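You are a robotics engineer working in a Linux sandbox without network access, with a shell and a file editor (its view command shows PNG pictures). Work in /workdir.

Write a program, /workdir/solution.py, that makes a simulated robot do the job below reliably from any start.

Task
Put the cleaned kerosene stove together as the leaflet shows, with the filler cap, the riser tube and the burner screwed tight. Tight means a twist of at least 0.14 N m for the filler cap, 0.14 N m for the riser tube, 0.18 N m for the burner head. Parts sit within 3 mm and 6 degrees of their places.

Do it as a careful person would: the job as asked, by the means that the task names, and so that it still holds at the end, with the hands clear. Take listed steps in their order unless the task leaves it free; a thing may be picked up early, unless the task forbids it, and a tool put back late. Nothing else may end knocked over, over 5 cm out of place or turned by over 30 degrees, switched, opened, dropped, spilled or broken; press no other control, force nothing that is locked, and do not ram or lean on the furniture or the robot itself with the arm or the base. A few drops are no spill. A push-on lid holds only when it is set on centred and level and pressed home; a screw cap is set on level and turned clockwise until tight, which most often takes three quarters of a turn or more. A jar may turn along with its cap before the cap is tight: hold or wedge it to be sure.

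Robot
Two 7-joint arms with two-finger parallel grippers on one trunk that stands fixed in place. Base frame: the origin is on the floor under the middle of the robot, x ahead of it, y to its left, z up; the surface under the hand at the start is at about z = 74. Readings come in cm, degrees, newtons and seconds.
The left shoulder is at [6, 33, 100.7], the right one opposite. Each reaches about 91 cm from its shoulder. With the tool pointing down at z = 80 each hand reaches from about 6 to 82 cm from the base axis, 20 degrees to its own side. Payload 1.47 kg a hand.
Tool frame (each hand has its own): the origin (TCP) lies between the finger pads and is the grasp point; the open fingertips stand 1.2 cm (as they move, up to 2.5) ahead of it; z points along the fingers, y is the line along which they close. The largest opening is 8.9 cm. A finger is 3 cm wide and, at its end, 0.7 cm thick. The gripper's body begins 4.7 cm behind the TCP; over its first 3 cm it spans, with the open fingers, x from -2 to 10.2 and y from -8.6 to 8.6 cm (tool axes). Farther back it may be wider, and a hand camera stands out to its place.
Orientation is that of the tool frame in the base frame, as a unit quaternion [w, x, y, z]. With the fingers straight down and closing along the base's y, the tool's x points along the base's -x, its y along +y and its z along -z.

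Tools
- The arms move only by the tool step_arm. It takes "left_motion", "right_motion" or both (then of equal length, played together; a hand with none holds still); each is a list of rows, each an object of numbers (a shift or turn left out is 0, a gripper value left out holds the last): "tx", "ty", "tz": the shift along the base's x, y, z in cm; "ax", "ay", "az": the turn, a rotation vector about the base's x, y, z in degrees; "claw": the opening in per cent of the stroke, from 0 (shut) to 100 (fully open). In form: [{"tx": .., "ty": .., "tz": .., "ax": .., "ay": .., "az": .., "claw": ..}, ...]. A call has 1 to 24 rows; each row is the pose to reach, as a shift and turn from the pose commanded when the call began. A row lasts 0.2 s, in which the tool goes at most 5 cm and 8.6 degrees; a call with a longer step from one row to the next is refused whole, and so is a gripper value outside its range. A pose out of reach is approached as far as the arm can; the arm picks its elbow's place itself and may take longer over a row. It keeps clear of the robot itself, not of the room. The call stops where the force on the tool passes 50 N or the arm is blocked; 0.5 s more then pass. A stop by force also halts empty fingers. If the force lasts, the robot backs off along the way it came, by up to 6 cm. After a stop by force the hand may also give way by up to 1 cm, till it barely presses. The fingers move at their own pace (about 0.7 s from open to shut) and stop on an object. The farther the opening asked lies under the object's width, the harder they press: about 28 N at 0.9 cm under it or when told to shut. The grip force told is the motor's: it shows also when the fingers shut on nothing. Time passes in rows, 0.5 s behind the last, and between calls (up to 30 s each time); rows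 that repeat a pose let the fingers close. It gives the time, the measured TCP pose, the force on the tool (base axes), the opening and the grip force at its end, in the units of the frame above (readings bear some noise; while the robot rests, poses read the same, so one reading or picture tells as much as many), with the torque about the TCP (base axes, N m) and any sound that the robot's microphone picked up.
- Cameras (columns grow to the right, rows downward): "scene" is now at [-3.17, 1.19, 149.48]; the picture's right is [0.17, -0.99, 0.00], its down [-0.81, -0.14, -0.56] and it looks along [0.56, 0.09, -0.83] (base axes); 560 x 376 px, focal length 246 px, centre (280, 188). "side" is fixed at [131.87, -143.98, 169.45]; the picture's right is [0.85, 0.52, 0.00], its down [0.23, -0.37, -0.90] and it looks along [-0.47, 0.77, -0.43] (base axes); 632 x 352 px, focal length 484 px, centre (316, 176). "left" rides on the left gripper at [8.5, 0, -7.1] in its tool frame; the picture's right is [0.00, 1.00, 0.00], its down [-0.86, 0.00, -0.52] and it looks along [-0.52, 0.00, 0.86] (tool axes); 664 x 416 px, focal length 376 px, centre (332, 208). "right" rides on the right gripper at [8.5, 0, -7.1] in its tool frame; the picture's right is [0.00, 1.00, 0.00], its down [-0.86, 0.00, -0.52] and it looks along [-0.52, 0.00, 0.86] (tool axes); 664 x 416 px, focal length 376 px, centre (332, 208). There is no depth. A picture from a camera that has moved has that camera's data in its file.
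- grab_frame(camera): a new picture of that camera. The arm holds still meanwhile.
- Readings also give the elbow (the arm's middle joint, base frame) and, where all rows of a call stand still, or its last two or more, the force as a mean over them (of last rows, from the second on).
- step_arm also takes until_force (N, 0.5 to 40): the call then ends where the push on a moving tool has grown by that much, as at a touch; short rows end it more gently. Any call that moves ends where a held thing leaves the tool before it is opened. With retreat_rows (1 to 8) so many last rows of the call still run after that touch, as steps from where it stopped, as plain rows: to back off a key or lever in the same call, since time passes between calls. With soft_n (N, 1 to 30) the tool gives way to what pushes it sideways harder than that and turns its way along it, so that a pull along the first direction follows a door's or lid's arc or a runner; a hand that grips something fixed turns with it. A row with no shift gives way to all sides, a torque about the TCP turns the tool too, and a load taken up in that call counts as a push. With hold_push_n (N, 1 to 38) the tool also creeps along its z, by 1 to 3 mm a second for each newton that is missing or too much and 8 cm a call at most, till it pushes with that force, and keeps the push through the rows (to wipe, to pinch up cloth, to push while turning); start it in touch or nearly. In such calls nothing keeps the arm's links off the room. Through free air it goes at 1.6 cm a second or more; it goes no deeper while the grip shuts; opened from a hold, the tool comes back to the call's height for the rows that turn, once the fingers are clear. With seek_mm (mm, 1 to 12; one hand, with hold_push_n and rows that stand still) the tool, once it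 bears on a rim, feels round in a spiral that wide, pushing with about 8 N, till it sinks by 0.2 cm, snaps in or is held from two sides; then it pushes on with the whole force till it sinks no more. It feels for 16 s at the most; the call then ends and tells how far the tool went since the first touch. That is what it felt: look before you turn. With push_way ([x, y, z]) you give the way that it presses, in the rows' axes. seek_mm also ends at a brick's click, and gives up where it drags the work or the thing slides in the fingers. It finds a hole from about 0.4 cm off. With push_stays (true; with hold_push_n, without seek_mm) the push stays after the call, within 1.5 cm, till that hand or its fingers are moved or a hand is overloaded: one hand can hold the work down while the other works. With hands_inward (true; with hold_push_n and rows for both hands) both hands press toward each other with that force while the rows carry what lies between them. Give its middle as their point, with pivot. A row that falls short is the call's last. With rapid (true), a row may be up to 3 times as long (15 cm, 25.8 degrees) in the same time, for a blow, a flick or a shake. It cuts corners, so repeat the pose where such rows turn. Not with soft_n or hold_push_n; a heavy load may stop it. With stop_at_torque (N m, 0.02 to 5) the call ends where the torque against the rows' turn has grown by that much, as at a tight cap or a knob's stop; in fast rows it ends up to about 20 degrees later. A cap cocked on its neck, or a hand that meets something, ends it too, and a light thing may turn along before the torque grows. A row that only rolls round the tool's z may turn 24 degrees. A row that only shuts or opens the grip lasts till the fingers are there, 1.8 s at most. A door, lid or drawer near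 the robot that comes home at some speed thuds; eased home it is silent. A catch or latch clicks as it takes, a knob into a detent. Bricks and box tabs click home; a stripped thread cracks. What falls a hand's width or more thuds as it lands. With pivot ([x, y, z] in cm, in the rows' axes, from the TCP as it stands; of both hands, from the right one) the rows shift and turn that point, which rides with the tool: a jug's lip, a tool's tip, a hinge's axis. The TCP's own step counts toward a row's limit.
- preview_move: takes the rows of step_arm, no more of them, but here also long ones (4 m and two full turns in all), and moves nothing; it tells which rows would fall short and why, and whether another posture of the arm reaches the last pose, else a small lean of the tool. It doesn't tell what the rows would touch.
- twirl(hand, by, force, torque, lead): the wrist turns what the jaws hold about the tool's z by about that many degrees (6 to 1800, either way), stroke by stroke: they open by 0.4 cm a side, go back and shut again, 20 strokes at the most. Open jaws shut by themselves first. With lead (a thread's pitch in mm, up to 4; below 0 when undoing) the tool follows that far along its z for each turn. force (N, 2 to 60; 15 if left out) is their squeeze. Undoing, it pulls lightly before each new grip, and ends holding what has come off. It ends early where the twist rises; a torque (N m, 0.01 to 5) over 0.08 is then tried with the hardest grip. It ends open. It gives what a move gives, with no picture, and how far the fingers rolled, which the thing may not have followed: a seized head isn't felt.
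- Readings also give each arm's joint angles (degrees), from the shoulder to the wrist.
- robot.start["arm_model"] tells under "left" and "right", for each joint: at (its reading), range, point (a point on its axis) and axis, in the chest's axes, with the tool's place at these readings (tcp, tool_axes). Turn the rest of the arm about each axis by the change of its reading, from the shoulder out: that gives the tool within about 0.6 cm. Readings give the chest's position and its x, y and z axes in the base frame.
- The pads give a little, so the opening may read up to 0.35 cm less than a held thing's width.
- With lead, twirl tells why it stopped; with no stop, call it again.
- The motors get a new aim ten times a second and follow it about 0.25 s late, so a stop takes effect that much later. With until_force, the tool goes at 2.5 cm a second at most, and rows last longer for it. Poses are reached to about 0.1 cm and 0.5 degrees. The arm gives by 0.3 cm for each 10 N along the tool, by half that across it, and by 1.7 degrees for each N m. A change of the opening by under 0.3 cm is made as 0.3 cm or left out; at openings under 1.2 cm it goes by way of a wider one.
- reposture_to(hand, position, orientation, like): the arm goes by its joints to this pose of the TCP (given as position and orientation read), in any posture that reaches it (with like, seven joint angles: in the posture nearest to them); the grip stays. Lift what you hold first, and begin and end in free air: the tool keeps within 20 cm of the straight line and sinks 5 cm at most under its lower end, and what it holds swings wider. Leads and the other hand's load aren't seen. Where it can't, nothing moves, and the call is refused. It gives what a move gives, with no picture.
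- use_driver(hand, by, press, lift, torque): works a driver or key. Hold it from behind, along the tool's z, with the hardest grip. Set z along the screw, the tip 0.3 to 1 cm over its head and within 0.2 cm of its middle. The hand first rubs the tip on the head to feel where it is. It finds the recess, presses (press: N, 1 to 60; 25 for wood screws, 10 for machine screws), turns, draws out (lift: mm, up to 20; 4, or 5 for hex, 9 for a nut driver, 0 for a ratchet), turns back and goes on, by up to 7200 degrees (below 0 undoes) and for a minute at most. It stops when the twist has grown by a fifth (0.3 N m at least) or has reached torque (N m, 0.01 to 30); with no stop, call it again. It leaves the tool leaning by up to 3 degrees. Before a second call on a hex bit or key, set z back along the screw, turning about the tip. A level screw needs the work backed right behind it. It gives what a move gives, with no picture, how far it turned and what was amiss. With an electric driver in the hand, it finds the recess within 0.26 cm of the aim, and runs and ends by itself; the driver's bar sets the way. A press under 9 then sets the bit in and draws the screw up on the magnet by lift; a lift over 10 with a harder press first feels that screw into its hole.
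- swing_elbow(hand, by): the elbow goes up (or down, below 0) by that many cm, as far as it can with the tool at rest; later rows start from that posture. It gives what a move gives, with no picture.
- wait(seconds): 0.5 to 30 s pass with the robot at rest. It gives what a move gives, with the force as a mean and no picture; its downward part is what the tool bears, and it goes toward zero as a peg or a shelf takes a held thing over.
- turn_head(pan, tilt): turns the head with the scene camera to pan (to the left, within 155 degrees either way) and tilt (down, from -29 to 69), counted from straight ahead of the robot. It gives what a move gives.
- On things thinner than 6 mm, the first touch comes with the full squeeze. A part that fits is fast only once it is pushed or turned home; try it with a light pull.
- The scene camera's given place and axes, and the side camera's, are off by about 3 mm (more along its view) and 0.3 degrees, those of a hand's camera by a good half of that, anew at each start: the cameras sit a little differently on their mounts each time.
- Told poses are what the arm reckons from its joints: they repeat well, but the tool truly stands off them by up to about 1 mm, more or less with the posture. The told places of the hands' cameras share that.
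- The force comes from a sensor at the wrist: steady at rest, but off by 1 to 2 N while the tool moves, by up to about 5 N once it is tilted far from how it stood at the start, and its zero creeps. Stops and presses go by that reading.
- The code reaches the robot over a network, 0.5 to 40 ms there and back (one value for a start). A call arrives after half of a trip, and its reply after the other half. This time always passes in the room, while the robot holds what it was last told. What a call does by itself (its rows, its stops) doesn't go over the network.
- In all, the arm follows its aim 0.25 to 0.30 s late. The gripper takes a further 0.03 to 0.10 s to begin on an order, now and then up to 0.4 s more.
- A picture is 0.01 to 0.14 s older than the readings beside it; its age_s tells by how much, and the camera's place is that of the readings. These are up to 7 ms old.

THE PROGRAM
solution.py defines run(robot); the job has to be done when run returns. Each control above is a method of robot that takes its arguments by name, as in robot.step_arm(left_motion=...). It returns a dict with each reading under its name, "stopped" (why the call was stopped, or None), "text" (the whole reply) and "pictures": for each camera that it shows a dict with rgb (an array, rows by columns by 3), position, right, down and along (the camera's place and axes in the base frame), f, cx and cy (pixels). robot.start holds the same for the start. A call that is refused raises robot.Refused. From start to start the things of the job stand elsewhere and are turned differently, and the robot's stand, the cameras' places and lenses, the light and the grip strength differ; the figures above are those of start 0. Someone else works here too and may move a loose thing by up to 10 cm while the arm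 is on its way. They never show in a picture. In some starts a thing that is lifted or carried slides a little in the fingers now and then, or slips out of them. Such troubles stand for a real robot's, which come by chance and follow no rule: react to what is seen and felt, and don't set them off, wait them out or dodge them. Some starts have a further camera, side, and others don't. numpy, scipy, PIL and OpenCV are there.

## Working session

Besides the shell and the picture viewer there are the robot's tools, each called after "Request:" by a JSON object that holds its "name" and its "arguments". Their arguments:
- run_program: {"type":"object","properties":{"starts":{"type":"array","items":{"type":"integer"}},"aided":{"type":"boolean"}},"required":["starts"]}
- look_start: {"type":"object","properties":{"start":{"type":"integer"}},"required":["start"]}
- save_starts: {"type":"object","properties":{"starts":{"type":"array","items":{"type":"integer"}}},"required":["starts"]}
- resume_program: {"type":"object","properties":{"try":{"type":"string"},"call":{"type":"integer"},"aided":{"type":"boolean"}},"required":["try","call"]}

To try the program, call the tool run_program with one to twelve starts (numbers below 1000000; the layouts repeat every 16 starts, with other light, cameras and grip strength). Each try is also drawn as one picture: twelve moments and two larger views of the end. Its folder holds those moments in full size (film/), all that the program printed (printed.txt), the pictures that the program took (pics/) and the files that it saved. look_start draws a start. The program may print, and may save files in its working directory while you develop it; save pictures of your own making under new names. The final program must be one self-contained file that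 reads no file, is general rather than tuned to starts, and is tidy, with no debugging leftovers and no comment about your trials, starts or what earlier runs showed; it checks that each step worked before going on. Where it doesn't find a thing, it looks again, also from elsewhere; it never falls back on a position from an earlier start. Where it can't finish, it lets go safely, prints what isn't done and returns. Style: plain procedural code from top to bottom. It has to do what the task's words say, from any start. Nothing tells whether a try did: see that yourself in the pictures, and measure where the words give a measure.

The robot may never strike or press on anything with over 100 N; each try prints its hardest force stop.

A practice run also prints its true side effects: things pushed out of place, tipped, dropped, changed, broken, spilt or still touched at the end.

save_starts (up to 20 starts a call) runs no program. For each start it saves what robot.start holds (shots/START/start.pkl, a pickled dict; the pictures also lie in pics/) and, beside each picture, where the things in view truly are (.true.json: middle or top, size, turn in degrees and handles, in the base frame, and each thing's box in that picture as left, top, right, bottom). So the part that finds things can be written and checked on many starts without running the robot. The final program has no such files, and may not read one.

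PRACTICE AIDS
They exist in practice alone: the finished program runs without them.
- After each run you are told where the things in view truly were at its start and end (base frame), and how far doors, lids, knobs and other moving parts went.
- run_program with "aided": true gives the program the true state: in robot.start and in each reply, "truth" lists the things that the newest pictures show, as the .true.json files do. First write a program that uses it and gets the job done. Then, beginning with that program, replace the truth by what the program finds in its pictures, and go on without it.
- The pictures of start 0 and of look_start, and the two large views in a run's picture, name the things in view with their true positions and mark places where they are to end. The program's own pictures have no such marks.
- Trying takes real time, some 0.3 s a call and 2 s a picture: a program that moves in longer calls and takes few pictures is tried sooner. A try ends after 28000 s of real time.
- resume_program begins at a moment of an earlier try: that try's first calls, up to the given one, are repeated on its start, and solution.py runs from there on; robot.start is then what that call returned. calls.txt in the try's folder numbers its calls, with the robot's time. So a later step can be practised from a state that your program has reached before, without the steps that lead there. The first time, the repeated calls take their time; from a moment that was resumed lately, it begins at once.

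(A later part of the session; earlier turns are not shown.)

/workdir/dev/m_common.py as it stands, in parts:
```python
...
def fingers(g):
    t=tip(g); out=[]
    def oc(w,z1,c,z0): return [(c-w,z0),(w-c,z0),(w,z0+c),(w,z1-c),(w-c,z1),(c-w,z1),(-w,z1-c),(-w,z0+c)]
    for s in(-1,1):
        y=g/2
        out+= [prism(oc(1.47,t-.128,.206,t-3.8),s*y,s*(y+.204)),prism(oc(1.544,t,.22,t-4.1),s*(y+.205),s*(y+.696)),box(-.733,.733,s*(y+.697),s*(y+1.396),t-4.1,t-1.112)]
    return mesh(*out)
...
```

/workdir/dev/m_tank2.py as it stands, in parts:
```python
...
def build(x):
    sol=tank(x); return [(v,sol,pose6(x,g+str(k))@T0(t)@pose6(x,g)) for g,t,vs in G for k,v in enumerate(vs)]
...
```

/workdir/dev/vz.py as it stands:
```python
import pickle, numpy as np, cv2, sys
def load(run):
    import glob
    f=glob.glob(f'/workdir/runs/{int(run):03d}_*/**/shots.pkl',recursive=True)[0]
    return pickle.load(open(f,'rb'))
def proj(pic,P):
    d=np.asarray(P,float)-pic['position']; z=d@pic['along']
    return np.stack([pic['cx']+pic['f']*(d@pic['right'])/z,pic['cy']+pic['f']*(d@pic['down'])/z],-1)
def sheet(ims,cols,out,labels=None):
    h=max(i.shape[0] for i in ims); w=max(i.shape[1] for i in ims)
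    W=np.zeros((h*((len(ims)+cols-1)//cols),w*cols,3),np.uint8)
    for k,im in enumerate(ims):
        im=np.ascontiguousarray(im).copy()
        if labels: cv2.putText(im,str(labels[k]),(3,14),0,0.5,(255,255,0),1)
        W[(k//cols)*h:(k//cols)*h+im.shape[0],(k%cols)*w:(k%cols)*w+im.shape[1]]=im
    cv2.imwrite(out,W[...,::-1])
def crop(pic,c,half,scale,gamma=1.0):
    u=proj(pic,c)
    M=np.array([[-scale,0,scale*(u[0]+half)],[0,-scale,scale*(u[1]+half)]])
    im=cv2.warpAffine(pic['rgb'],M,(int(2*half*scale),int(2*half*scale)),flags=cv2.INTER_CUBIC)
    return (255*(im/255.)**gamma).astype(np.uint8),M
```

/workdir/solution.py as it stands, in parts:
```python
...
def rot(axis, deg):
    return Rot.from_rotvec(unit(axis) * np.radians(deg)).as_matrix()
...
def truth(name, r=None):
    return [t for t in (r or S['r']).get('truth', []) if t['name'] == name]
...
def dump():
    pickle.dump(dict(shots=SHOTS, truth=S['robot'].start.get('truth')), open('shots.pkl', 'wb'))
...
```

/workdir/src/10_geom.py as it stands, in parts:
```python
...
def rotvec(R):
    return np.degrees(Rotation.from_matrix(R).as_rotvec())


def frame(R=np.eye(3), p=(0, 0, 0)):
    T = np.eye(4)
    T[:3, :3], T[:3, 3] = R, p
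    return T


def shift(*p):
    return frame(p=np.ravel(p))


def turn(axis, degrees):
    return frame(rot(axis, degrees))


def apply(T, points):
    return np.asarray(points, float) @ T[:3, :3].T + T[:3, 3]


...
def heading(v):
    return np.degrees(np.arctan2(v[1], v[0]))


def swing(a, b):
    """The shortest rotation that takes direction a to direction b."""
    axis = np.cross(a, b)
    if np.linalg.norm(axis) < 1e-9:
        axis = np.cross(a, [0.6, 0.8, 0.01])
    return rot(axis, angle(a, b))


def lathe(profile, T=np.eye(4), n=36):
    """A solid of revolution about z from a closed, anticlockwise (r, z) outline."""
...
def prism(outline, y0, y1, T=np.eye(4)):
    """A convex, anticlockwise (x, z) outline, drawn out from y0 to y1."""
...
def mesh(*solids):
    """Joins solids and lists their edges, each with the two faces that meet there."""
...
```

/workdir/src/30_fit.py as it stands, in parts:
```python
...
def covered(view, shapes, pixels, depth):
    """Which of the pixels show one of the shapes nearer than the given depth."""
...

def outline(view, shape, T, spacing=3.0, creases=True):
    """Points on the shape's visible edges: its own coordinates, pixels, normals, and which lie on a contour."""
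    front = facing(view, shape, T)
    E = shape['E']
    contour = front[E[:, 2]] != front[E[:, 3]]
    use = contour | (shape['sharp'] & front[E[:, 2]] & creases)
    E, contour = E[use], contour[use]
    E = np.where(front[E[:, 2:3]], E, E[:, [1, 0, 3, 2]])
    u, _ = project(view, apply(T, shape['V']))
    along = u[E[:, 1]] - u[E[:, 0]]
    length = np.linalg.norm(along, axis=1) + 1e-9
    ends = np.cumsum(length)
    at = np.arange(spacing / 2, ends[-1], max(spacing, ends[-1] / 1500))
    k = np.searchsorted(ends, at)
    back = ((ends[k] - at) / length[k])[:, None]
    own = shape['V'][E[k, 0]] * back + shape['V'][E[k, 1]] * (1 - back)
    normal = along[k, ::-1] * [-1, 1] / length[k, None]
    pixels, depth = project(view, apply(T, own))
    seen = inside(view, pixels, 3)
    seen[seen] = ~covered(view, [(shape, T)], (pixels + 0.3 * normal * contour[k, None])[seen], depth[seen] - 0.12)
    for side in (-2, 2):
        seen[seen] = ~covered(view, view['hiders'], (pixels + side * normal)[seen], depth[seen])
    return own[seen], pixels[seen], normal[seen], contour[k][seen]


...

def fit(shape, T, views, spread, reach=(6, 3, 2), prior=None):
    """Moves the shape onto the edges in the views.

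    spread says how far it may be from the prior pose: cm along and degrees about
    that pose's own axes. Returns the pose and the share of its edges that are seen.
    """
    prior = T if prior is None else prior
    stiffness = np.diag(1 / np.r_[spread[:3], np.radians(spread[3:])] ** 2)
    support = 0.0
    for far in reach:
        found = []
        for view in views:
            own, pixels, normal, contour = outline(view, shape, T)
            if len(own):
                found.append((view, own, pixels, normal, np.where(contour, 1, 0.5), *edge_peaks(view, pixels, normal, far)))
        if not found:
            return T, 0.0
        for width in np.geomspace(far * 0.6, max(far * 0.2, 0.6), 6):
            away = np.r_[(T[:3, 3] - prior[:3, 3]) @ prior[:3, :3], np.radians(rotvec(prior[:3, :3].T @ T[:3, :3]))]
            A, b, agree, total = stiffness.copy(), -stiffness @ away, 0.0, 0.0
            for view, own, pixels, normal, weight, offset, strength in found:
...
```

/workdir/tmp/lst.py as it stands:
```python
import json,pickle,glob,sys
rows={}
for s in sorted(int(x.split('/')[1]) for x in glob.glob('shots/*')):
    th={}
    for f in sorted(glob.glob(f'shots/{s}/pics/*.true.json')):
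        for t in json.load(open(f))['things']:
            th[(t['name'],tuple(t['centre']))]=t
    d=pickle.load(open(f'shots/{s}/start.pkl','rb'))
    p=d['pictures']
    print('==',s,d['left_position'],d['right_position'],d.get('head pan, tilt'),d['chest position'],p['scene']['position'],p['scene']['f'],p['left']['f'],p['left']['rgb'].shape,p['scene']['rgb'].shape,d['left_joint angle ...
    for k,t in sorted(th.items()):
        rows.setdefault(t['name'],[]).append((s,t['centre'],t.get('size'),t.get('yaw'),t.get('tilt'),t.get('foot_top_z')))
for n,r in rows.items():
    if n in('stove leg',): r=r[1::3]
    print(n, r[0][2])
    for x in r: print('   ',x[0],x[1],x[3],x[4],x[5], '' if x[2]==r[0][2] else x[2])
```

View /workdir/tmp/a.png

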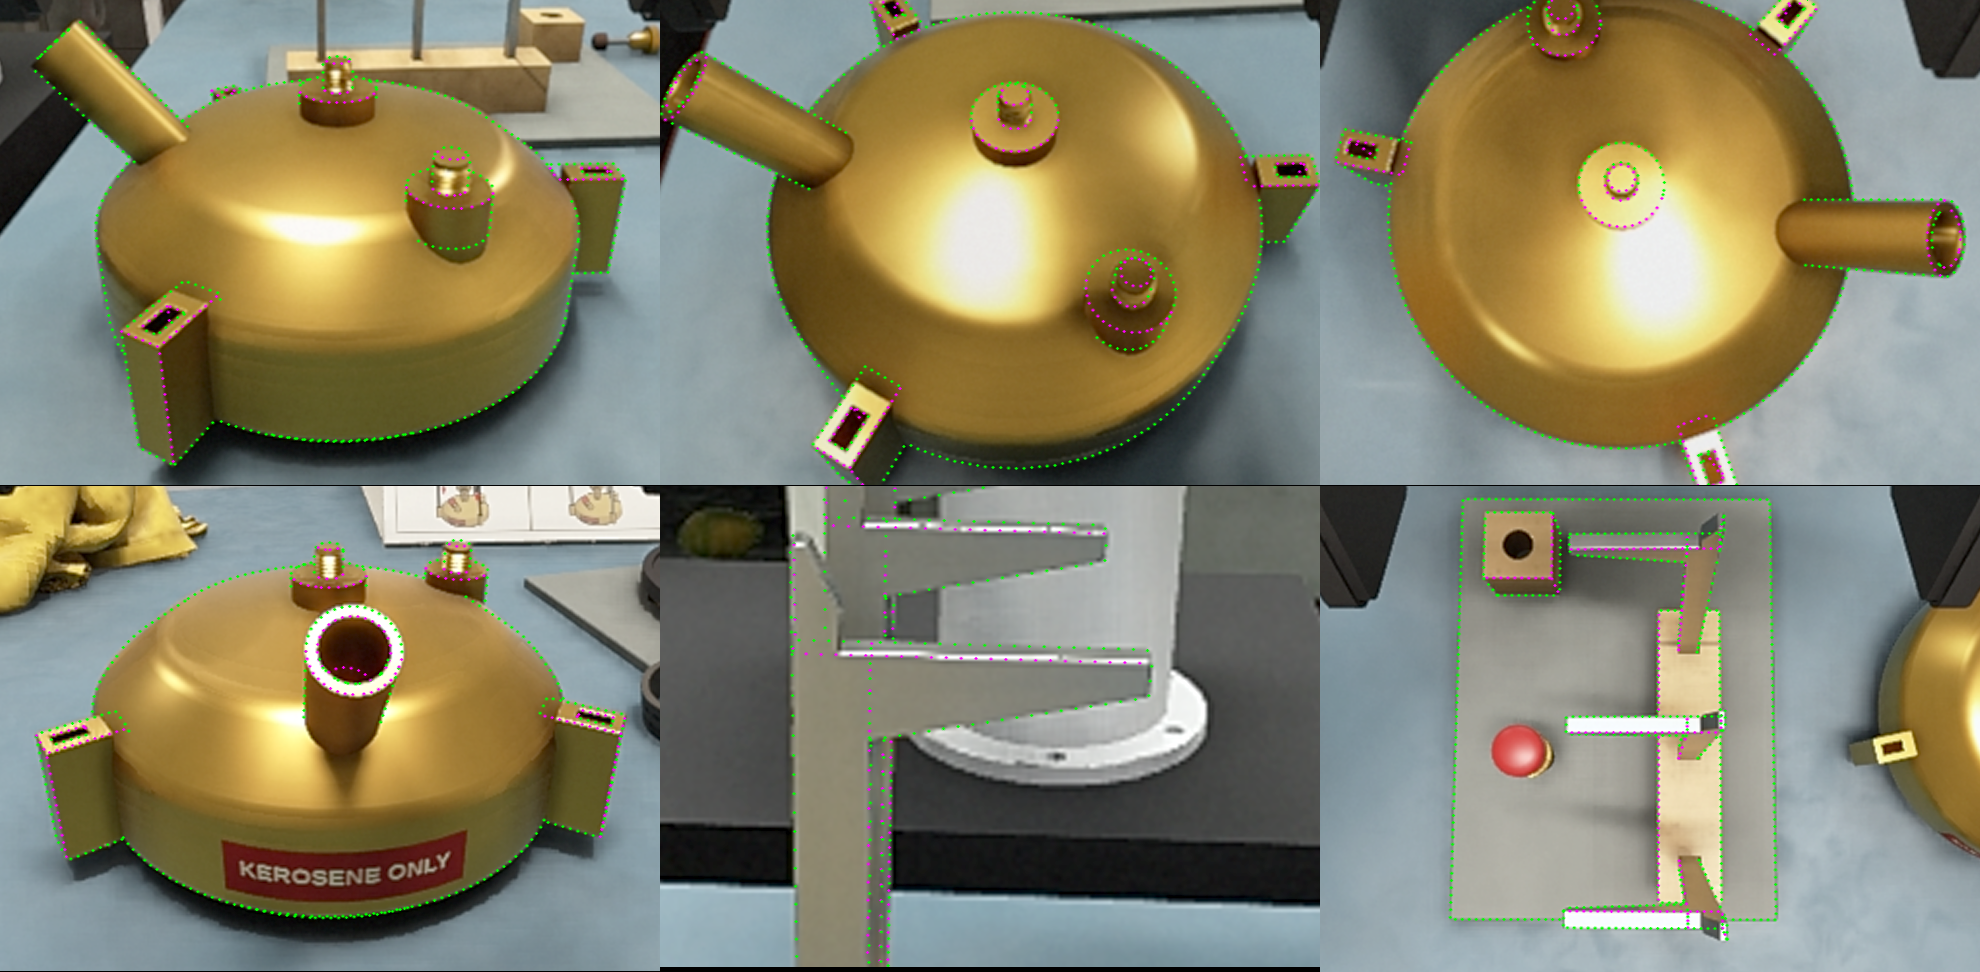

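```bash
cd /workdir
cat > src/00_head.py <<'E'
"""Puts the kerosene stove together in the order of its leaflet.

The hand cameras are calibrated on the fingers. Every part is found by fitting
its shape to the edges in their pictures: before it is taken, in the fingers,
and again where it has been put.
"""
import cv2
import numpy as np
from scipy import ndimage
from scipy.spatial.transform import Rotation

E
cat > src/20_shapes.py <<'E'
# -------------------------------------------------------------------- shapes
# A part's origin is the middle of its foot and its z points up as it is mounted.

TABLE = 74.0
PLATE = 0.8

PROFILES = {
    'filler cap': [(0.55, 0), (1.42, 0), (1.42, 1.4), (0.9, 1.52), (0, 1.6), (0, 1.2), (0.55, 1.2)],
    'pump plunger': [(0, 0), (0.69, 0), (0.69, 0.85), (0.27, 0.85), (0.27, 2.57), (0.4, 2.57), (0.68, 2.97),
                     (0.68, 3.96), (1.13, 3.96), (1.13, 4.57), (0.27, 4.57), (0.27, 5.57), (0.78, 5.57),
                     (1.19, 5.87), (1.19, 7.0), (0.76, 7.27), (0, 7.28)],
    'riser tube': [(0.55, 0), (1.32, 0), (1.32, 1.8), (0.68, 2.2), (0.68, 3.0), (1.07, 3.19), (1.07, 3.4),
                   (0.37, 3.4), (0.37, 4.54), (0.27, 4.69), (0, 4.69), (0, 1.2), (0.55, 1.2)],
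    'spirit cup': [(0.45, 0), (2.69, 0), (2.69, 1.2), (2.5, 1.2), (2.5, 0.16), (0.45, 0.16)],
    'burner head': [(0.4, 0), (1.29, 0), (1.29, 0.4), (0.9, 0.72), (0.9, 1.35), (1.7, 2.1), (1.7, 3.2), (2.68, 3.2),
                    (2.68, 3.5), (2.09, 3.5), (2.09, 4.68), (1.89, 4.9), (1.25, 4.9), (1.12, 4.75), (1.12, 3.65),
                    (0, 3.65), (0, 1.0), (0.4, 1.0)],
    'flame ring': [(2.2, 0), (2.49, 0), (2.49, 1.8), (2.2, 1.8)],
    'flame cap': [(0, 0), (1.0, 0), (1.0, 0.7), (1.5, 0.7), (1.69, 1.0), (1.18, 1.23), (1.18, 2.07), (0.94, 2.23),
                  (0, 2.31)],
    'pan ring': [(6.19, 0), (8.89, 0), (8.89, 0.98), (8.39, 0.98), (8.29, 0.72), (6.8, 0.72), (6.7, 0.98), (6.19, 0.98)],
}

# Places in the tank's frame, whose x points the way of the pump tube.
FILLER_NECK = turn(Z, 120) @ shift(6.0, 0, 7.3)
CENTRE_NECK = shift(0, 0, 8.3)
PUMP_MOUTH = shift(9.2, 0, 9.92) @ turn(Y, 40)
SOCKETS = [turn(Z, a) @ shift(9.3, 0, 5.05) @ turn(Z, 180) for a in (60, 180, 300)]
RACK_SLOTS = [shift(0, y, PLATE) @ turn(Y, 1.4) for y in (-5.5, 0, 5.5)]


def neck(radius, T):
    return lathe([(0, -1.6), (radius, -1.6), (radius, 0), (0.49, 0), (0.49, 0.86), (0.39, 1.0), (0, 1.0)], T, 24)


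def socket(T):
    outer = [(-0.83, -0.6), (1.0, -0.6), (1.0, 0.6), (-0.83, 0.6)]
    inner = [(-0.53, -0.28), (0.53, -0.28), (0.53, 0.28), (-0.53, 0.28)]
    V = [(x, y, z) for ring, z in ((outer, -3.97), (outer, 0), (inner, 0), (inner, -3.97)) for x, y in ring]
    F = []
    for a in range(4):
        for k in range(4):
            b, m = (a + 1) % 4, (k + 1) % 4
            F += [(4 * a + k, 4 * a + m, 4 * b + m), (4 * a + k, 4 * b + m, 4 * b + k)]
    return apply(T, V), np.array(F)


def leg(T=np.eye(4)):
    """The bar, the arm that bears the pan ring (along x) and the horn above it."""
    return [prism(points, -0.24, 0.24, T) for points in (
        [(-0.3, 0), (0.3, 0), (0.49, 0.6), (0.49, 17.67), (-0.49, 17.67), (-0.49, 0.6)],
        [(0.49, 16.5), (3.99, 17.2), (3.99, 17.67), (0.49, 17.67)],
        [(-0.49, 17.67), (0.1, 17.67), (0.1, 18.2), (-0.32, 19.08), (-0.49, 19.08)])]


TANK_BODY = [(0, 0), (7.4, 0), (7.4, 0.6), (8.36, 1.08), (8.36, 4.19), (7.7, 5.08), (5.6, 6.6), (2.8, 7.45), (0, 7.7)]
SOLIDS = {name: [lathe(profile, n=72 if name == 'pan ring' else 30)] for name, profile in PROFILES.items()}
SOLIDS['tank'] = [lathe(TANK_BODY, n=60), neck(1.31, CENTRE_NECK), neck(1.21, FILLER_NECK),
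                  lathe([(0, -6), (1.07, -6), (1.07, 0), (0.8, 0), (0.8, -4), (0, -4)], PUMP_MOUTH, 24),
                  *map(socket, SOCKETS)]
SOLIDS['leg'] = leg()
SOLIDS['rack bar'] = [box(-1.59, 1.59, -7.48, 7.48, PLATE, 3.8)]
SOLIDS['rack'] = SOLIDS['rack bar'] + [box(-4.95, 12.95, -14.95, 8.95, 0, PLATE), box(7.2, 10.8, -12.8, -9.2, PLATE, 3.8)]
SOLIDS['board'] = [box(-24.5, 9.5, -12.5, 12.5, 0, PLATE)]
SHAPES = {name: mesh(*solids) for name, solids in SOLIDS.items()}


def fingertip(gap):
    """How far the fingertips stand ahead of the TCP; the linkage swings them on an arc."""
    return np.sqrt(5.5 ** 2 - (gap / 2 - 0.95) ** 2) - 3.0


def rounded(half, z0, z1):
    c = 0.21
    return [(-half, z0), (half, z0), (half, z1 - c), (half - c, z1), (c - half, z1), (-half, z1 - c)]


def finger_shape(gap):
    tip, y, solids = fingertip(gap), gap / 2, []
    for s in (-1, 1):
        solids += [prism(rounded(1.47, tip - 3.8, tip - 0.128), s * y, s * (y + 0.204)),
                   prism(rounded(1.544, tip - 3.9, tip), s * (y + 0.205), s * (y + 0.696)),
                   box(-0.733, 0.733, s * (y + 0.697), s * (y + 1.396), tip - 3.9, tip - 1.112)]
    return mesh(*solids)


def knuckle_shape(gap):
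    tip, y = fingertip(gap), gap / 2
    return mesh(*[box(-1.6, 1.6, s * (y + 0.3), s * (y + 3.2), tip - 7, tip - 3.5) for s in (-1, 1)])


def hand_boxes(gap):
    """Boxes (low corner, high corner) in the tool frame that hold the hand; the first two are the fingertips."""
    tip, y = fingertip(gap), gap / 2
    pairs = [((-1.55, y, tip - 4), (1.55, y + 0.7, tip)), ((-0.8, y, tip - 4), (0.8, y + 1.4, tip - 1.1)),
             ((-1.6, y, tip - 6), (1.6, y + 2.7, tip - 3.1))]
    boxes = [b for lo, hi in pairs for b in ((lo, hi), ((lo[0], -hi[1], lo[2]), (hi[0], -lo[1], hi[2])))]
    wide = max(y + 4.2, 5.6)
    return np.array(boxes + [((-2, -wide, -11), (2, wide, -4.7)), ((-3.9, -4.5, -16), (3.9, 4.5, -7.7)),
                             ((0, -2.6, -11), (10.3, 2.6, -5.6)), ((-4.8, -4.8, -28), (4.8, 4.8, -15))])

E
cat > src/40_arms.py <<'E'
# ---------------------------------------------------------------------- arms

HANDS = ('left', 'right')
CAMERA_AXES = Rotation.from_matrix(np.array([[0, 1, 0], [-0.8563, 0, -0.5165], [-0.5165, 0, 0.8563]]).T).as_matrix()
STROKE = 8.89
STATE = {}


class Trouble(Exception):
    """A step did not work out; the message says which."""


def call(control, **arguments):
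    reply = getattr(STATE['robot'], control)(**arguments)
    STATE['now'] = reply
    return reply


def reading(hand, what):
    return np.array(STATE['now'][hand + '_' + what], float)


def gap(hand):
    return float(reading(hand, 'finger_gap'))


def told_pose(hand):
    return frame(Rotation.from_quat(np.roll(reading(hand, 'orientation'), -1)).as_matrix(), reading(hand, 'position'))


def tool(hand):
    """The tool's pose, in the same reckoning as the hand's last picture."""
    return STATE[hand]['bias'] @ told_pose(hand)


def pointing_down(azimuth, p=(0, 0, 0)):
    """The tool pose with the fingers straight down and the camera toward the azimuth."""
    return frame(rot(Z, azimuth) @ rot(X, 180), p)


def forward(hand, q):
    """The tool's pose, the joints' axes and points on them, for the joint angles q."""
    model = STATE['robot'].start['arm_model'][hand]
    R, t = np.eye(3), np.array(STATE['robot'].start['chest position'])
    axes, points = np.array(model['axis']), np.array(model['point'])
    for i, change in enumerate(np.radians(q - np.array(model['at']))):
        after = R @ cv2.Rodrigues(axes[i] * change)[0]
        at = R @ points[i] + t
        R, t = after, at - after @ points[i]
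        axes[i], points[i] = R @ axes[i], at
    return frame(R @ np.array(model['tool_axes']).T, R @ model['tcp'] + t), axes, points


def limits(hand):
    return np.array(STATE['robot'].start['arm_model'][hand]['range']).T


def inverse(hand, T, q, relax=25):
    """Joint angles near q that reach T, eased toward a plain posture; None if there are none."""
    low, high = limits(hand)
    q = np.array(q, float)
    for i in range(relax + 12):
        now, axes, points = forward(hand, q)
        error = np.r_[(T[:3, 3] - now[:3, 3]) / 30, cv2.Rodrigues(T[:3, :3] @ now[:3, :3].T)[0].ravel()]
        if i >= relax and np.linalg.norm(error) < 2e-3:
            return q if (q > low + 4).all() and (q < high - 4).all() else None
        J = np.r_[np.cross(axes, now[:3, 3] - points).T / 30, axes.T]
        solve = J.T @ np.linalg.inv(J @ J.T + 1e-3 * np.eye(6))
        step = solve @ error
        if i < relax:
            pull = np.maximum(low + 30 - q, 0) - np.maximum(q - high + 30, 0) - q * [0, 0, 0.3, 0, 0.05, 0, 0]
            step += (np.eye(7) - solve @ J) @ np.radians(pull)
        q += np.degrees(step * min(1, 0.5 / (np.abs(step).max() + 1e-9)))
        if i < relax:
            q[4::2] = (q[4::2] + 180) % 360 - 180
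    return None


def posture(hand, T):
    """Plain elbow-up joint angles for the tool pose T, or None."""
    side = 1 if hand == 'right' else -1
    toward = heading(apply(T, [0, 0, -24]) - [6, -33 * side, 0])
    upright = swing(T[:3, 2], -Z) @ T[:3, 0]
    roll = (side * (toward - heading(upright)) + 180) % 360 - 180
    return inverse(hand, T, [side * toward, -10, 0, 120, 0, 70, roll])


def between(A, B, share):
    R = Rotation.from_rotvec(rotvec(B[:3, :3] @ A[:3, :3].T) * share, degrees=True).as_matrix()
    return frame(R @ A[:3, :3], A[:3, 3] + share * (B[:3, 3] - A[:3, 3]))


def distance(A, B):
    """The shift and the turn from one pose to another."""
    return np.linalg.norm(A[:3, 3] - B[:3, 3]), np.linalg.norm(rotvec(B[:3, :3] @ A[:3, :3].T))


def row(move=(0, 0, 0), spin=(0, 0, 0), opening=None):
    values = dict(zip(('tx', 'ty', 'tz', 'ax', 'ay', 'az'), map(float, np.r_[move, spin])))
    if opening is not None:
        values['claw'] = float(np.clip(100 * opening / STROKE, 0, 100))
    return values


def play(hand, rows, **options):
    return call('step_arm', **{hand + '_motion': rows}, **options)


def move(hand, T, pace=2.5, opening=None, **options):
    """Moves the tool straight to T at pace cm a row. Returns why it was stopped, or None."""
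    start = tool(hand)
    way, spin = T[:3, 3] - start[:3, 3], rotvec(T[:3, :3] @ start[:3, :3].T)
    count = int(max(1, np.linalg.norm(way) / pace + 0.99, np.linalg.norm(spin) / 7 + 0.99))
    shares = np.r_[0, np.arange(1, count + 1) / count, 1]
    if pace > 1 and count > 1:
        shares = np.r_[0, np.arange(0.4, count) / count, 1, 1]
    for k in range(0, len(shares) - 1, 24):
        reply = play(hand, [row(way * s, spin * s, opening) for s in shares[k + 1:k + 25] - shares[k]], **options)
        if reply['stopped']:
            return reply['stopped']
    return None


def settle(hand, T):
    """Takes up what the last move fell short of T."""
    for _ in range(3):
        off, turned = distance(tool(hand), T)
        if off < 0.03 and turned < 0.2:
            break
        move(hand, T)


def set_gap(hand, opening):
    play(hand, [row(opening=opening)] * 2)

E
cat > src/45_camera.py <<'E'
# ------------------------------------------------------------------- cameras

TOLD_MOUNT = {'left': frame(CAMERA_AXES, (8.53, 0, -7.12)), 'right': frame(CAMERA_AXES, (8.53, 0, -6.95))}


def look(hand):
    """Takes a picture with the hand's camera."""
    picture = STATE['robot'].grab_frame(camera=hand)['pictures'][hand]
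    axes = Rotation.from_matrix(np.array([picture['right'], picture['down'], picture['along']]).T).as_matrix()
    T = frame(axes, picture['position']) @ np.linalg.inv(TOLD_MOUNT[hand])
    STATE[hand]['bias'] = T @ np.linalg.inv(told_pose(hand))
    rgb = cv2.GaussianBlur(picture['rgb'].astype(np.float32), (0, 0), 0.6)
    hiders = [(finger_shape(gap(hand)), T), (knuckle_shape(gap(hand)), T)]
    return {'rgb': rgb, 'T': T @ STATE[hand]['mount'], 'f': picture['f'], 'tool': T, 'hand': hand, 'hiders': hiders,
            'centre': np.array([picture['cx'], picture['cy']]) - 0.5}


def calibrate(hand, views):
    """Finds how the camera sits on its mount from the fingers' outlines at several openings."""
    seen = [{**view, 'T': TOLD_MOUNT[hand], 'hiders': [], 'shape': view['hiders'][0][0]} for view in views]
    centre = shift(TOLD_MOUNT[hand][:3, 3])
    for view in seen:
        view['shape'] = {**view['shape'], 'V': view['shape']['V'] - centre[:3, 3], 'rim only': True}
    tries = [fit(None, centre @ shift(dx, 0, dz), seen, [0.25] * 3 + [0.17] * 3, (12, 7, 4, 2, 2), centre)
             for dx, dz in ((0, 0), (0.25, 0.25), (-0.25, -0.25))]
    T, support = max(tries, key=lambda t: t[1])
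    STATE[hand]['mount'] = centre @ np.linalg.inv(T) @ TOLD_MOUNT[hand]
    for view in views:
        view['T'] = view['tool'] @ STATE[hand]['mount']
    return support


def camera_pose(hand, target, azimuth, slant, range_):
    """The tool pose that puts the camera range_ from the target, on the azimuth's side and slant from above it."""
    R = rot(Z, azimuth) @ rot(Y, slant - 31.1) @ rot(X, 180)
    eye = np.asarray(target, float) - R @ CAMERA_AXES[:, 2] * range_
    return frame(R, eye - R @ TOLD_MOUNT[hand][:3, 3])

E
python3 - <<'E'
s=open('/workdir/src/30_fit.py').read()
s=s.replace("""    for side in (-2, 2):
        seen[seen] = ~covered(view, view['hiders']""","""    if rim:
        seen[seen] = ~covered(view, [(shape, T)], (pixels + 1.5 * normal)[seen], 1e3)
    for side in (-2, 2):
        seen[seen] = ~covered(view, view['hiders']""")
s=s.replace('''def outline(view, shape, T, spacing=3.0, creases=True):
    """Points on the shape's visible edges: its own coordinates, pixels, normals, and which lie on a contour."""''','''def outline(view, shape, T, spacing=3.0, rim=False):
    """Points on the shape's visible edges, or on its silhouette alone (rim).

    Returns their own coordinates, their pixels, the outward normals, and which lie on a contour.
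    """''')
s=s.replace("(shape['sharp'] & front[E[:, 2]] & creases)","(shape['sharp'] & front[E[:, 2]] & (not rim))")
s=s.replace("def fit(shape, T, views, spread, reach=(6, 3, 2), prior=None):","def fit(shape, T, views, spread, reach=(6, 3, 2), prior=None, rim=False):")
s=s.replace("own, pixels, normal, contour = outline(view, shape, T)","own, pixels, normal, contour = outline(view, shape or view['shape'], T, rim=rim)")
s=s.replace('''    """Moves the shape onto the edges in the views.
''','''    """Moves the shape (if None, each view's own) onto the edges in the views.
''')
open('/workdir/src/30_fit.py','w').write(s)
s=open('/workdir/src/45_camera.py').read()
s=s.replace(", 'rim only': True}","}").replace("(12, 7, 4, 2, 2), centre)","(12, 7, 4, 2, 2), centre, True)")
s=s.replace("'T': TOLD_MOUNT[hand], 'hiders': [], 'shape'","'T': TOLD_MOUNT[hand], 'hiders': [(view['hiders'][1][0], np.eye(4))], 'shape'")
open('/workdir/src/45_camera.py','w').write(s)
E
cat > dev/build.sh <<'E'
#!/bin/bash
# usage: build.sh [dev files appended]
cd /workdir; python3 - "$@" <<'P'
import glob,sys
s='\n'.join(open(f).read().rstrip('\n')+'\n\n' for f in sorted(glob.glob('src/*.py'))+['dev/'+a for a in sys.argv[1:]])
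open('solution.py','w').write(s.rstrip('\n')+'\n')
compile(s,'solution.py','exec')
P
E
chmod +x dev/build.sh
cat > dev/e5.py <<'E'
import pickle
def jump(hand, T):
    q = posture(hand, T)
    if q is None: print('no ik', T[:3, 3]); return False
    call('reposture_to', hand=hand, position=T[:3, 3].tolist(), orientation=np.roll(Rotation.from_matrix(T[:3, :3]).as_quat(), 1).tolist(), like=q.tolist())
    return True
def run(robot):
    STATE.update(robot=robot, now=robot.start)
    for h in HANDS: STATE[h] = {'bias': np.eye(4), 'mount': TOLD_MOUNT[h]}
    out = []
    for h, s in (('left', 1), ('right', -1)):
        move(h, shift(0, 0, max(0, 108 - tool(h)[2, 3])) @ tool(h))
    jump('left', pointing_down(-90, (30, 50, 112)))
    for h, stations in (('right', [((40, -26), 90, 10, 8.89), ((36, -18), 0, 22, 5.0), ((48, -2), -60, 15, 2.0), ((58, -12), 150, 22, 8.89)]),
                        ('left', [((44, 38), -90, 10, 8.89), ((42, 28), 0, 22, 5.0), ((50, 14), 60, 15, 2.0), ((60, 34), -150, 22, 8.89)])):
        views = []
        for xy, az, slant, g in stations:
            if jump(h, camera_pose(h, (*xy, TABLE), az, slant, 42)):
                set_gap(h, g); views.append(look(h))
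        sup = calibrate(h, views)
        print(h, round(sup, 2), STATE[h]['mount'][:3, 3].round(2), rotvec(STATE[h]['mount'][:3, :3] @ CAMERA_AXES.T).round(2))
        out += views
        if h == 'right': jump('right', pointing_down(90, (30, -50, 112)))
    for v in out: v['rgb'] = v['rgb'].astype(np.float16)
    pickle.dump(out, open('views.pkl', 'wb'))
E
dev/build.sh e5.py; python3 - <<'E'
exec(open('/workdir/solution.py').read())
v={'T':frame(rot(X,180),(0,0,20)),'f':375,'centre':np.array([332,208.]),'rgb':np.zeros((416,664,3)),'hiders':[]}
o,u,n,c=outline(v,SHAPES['filler cap'],np.eye(4),rim=True); print(len(u),((u-v['centre'])*n).sum(1).mean())
E
```

```text
60 28.472199419092576
```

```bash
cd /workdir && ls -la . src dev && cat dev/build.sh
```

```text
.:
total 64
drwxr-xr-x  9 agent agent  4096 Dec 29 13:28 .
drwxr-xr-x 22 root  root   4096 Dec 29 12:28 ..
drwxr-xr-x  2 agent agent  4096 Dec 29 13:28 dev
drwxr-xr-x  2 agent agent  4096 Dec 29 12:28 pics
drwxr-xr-x  8 agent agent  4096 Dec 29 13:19 runs
drwxr-xr-x 26 agent agent  4096 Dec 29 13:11 shots
-rw-r--r--  1 agent agent 23948 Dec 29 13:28 solution.py
drwxr-xr-x  2 agent agent  4096 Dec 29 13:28 src
drwxr-xr-x  3 agent agent  4096 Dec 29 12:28 start0
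drwxr-xr-x  2 agent agent  4096 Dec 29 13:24 tmp

dev:
total 72
drwxr-xr-x 2 agent agent 4096 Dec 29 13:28 .
drwxr-xr-x 9 agent agent 4096 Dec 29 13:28 ..
-rw-r--r-- 1 agent agent 2139 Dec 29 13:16 ba.py
-rw-r--r-- 1 agent agent 2981 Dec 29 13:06 base.py
-rwxr-xr-x 1 agent agent  306 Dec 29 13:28 build.sh
-rw-r--r-- 1 agent agent  656 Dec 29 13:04 e1.py
-rw-r--r-- 1 agent agent 1266 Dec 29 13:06 e2.py
-rw-r--r-- 1 agent agent  917 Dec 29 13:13 e3.py
-rw-r--r-- 1 agent agent 2238 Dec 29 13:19 e4.py
-rw-r--r-- 1 agent agent 1431 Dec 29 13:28 e5.py
-rw-r--r-- 1 agent agent 2193 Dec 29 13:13 kin.py
-rw-r--r-- 1 agent agent 4072 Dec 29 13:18 lab.py
-rw-r--r-- 1 agent agent 2061 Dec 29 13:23 m_common.py
-rw-r--r-- 1 agent agent 1545 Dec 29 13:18 m_fing.py
-rw-r--r-- 1 agent agent 3580 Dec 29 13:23 m_parts.py
-rw-r--r-- 1 agent agent 2120 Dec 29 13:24 m_tank.py
-rw-r--r-- 1 agent agent 3410 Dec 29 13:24 m_tank2.py
-rw-r--r-- 1 agent agent 1083 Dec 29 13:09 vz.py

src:
total 44
drwxr-xr-x 2 agent agent 4096 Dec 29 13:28 .
drwxr-xr-x 9 agent agent 4096 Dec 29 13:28 ..
-rw-r--r-- 1 agent agent  362 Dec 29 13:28 00_head.py
-rw-r--r-- 1 agent agent 3016 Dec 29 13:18 10_geom.py
-rw-r--r-- 1 agent agent 5273 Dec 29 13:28 20_shapes.py
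-rw-r--r-- 1 agent agent 6770 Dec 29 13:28 30_fit.py
-rw-r--r-- 1 agent agent 5007 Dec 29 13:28 40_arms.py
-rw-r--r-- 1 agent agent 2083 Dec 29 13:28 45_camera.py
#!/bin/bash
# usage: build.sh [dev files appended]
cd /workdir; python3 - "$@" <<'P'
import glob,sys
s='\n'.join(open(f).read().rstrip('\n')+'\n\n' for f in sorted(glob.glob('src/*.py'))+['dev/'+a for a in sys.argv[1:]])
open('solution.py','w').write(s.rstrip('\n')+'\n')
compile(s,'solution.py','exec')
P
```

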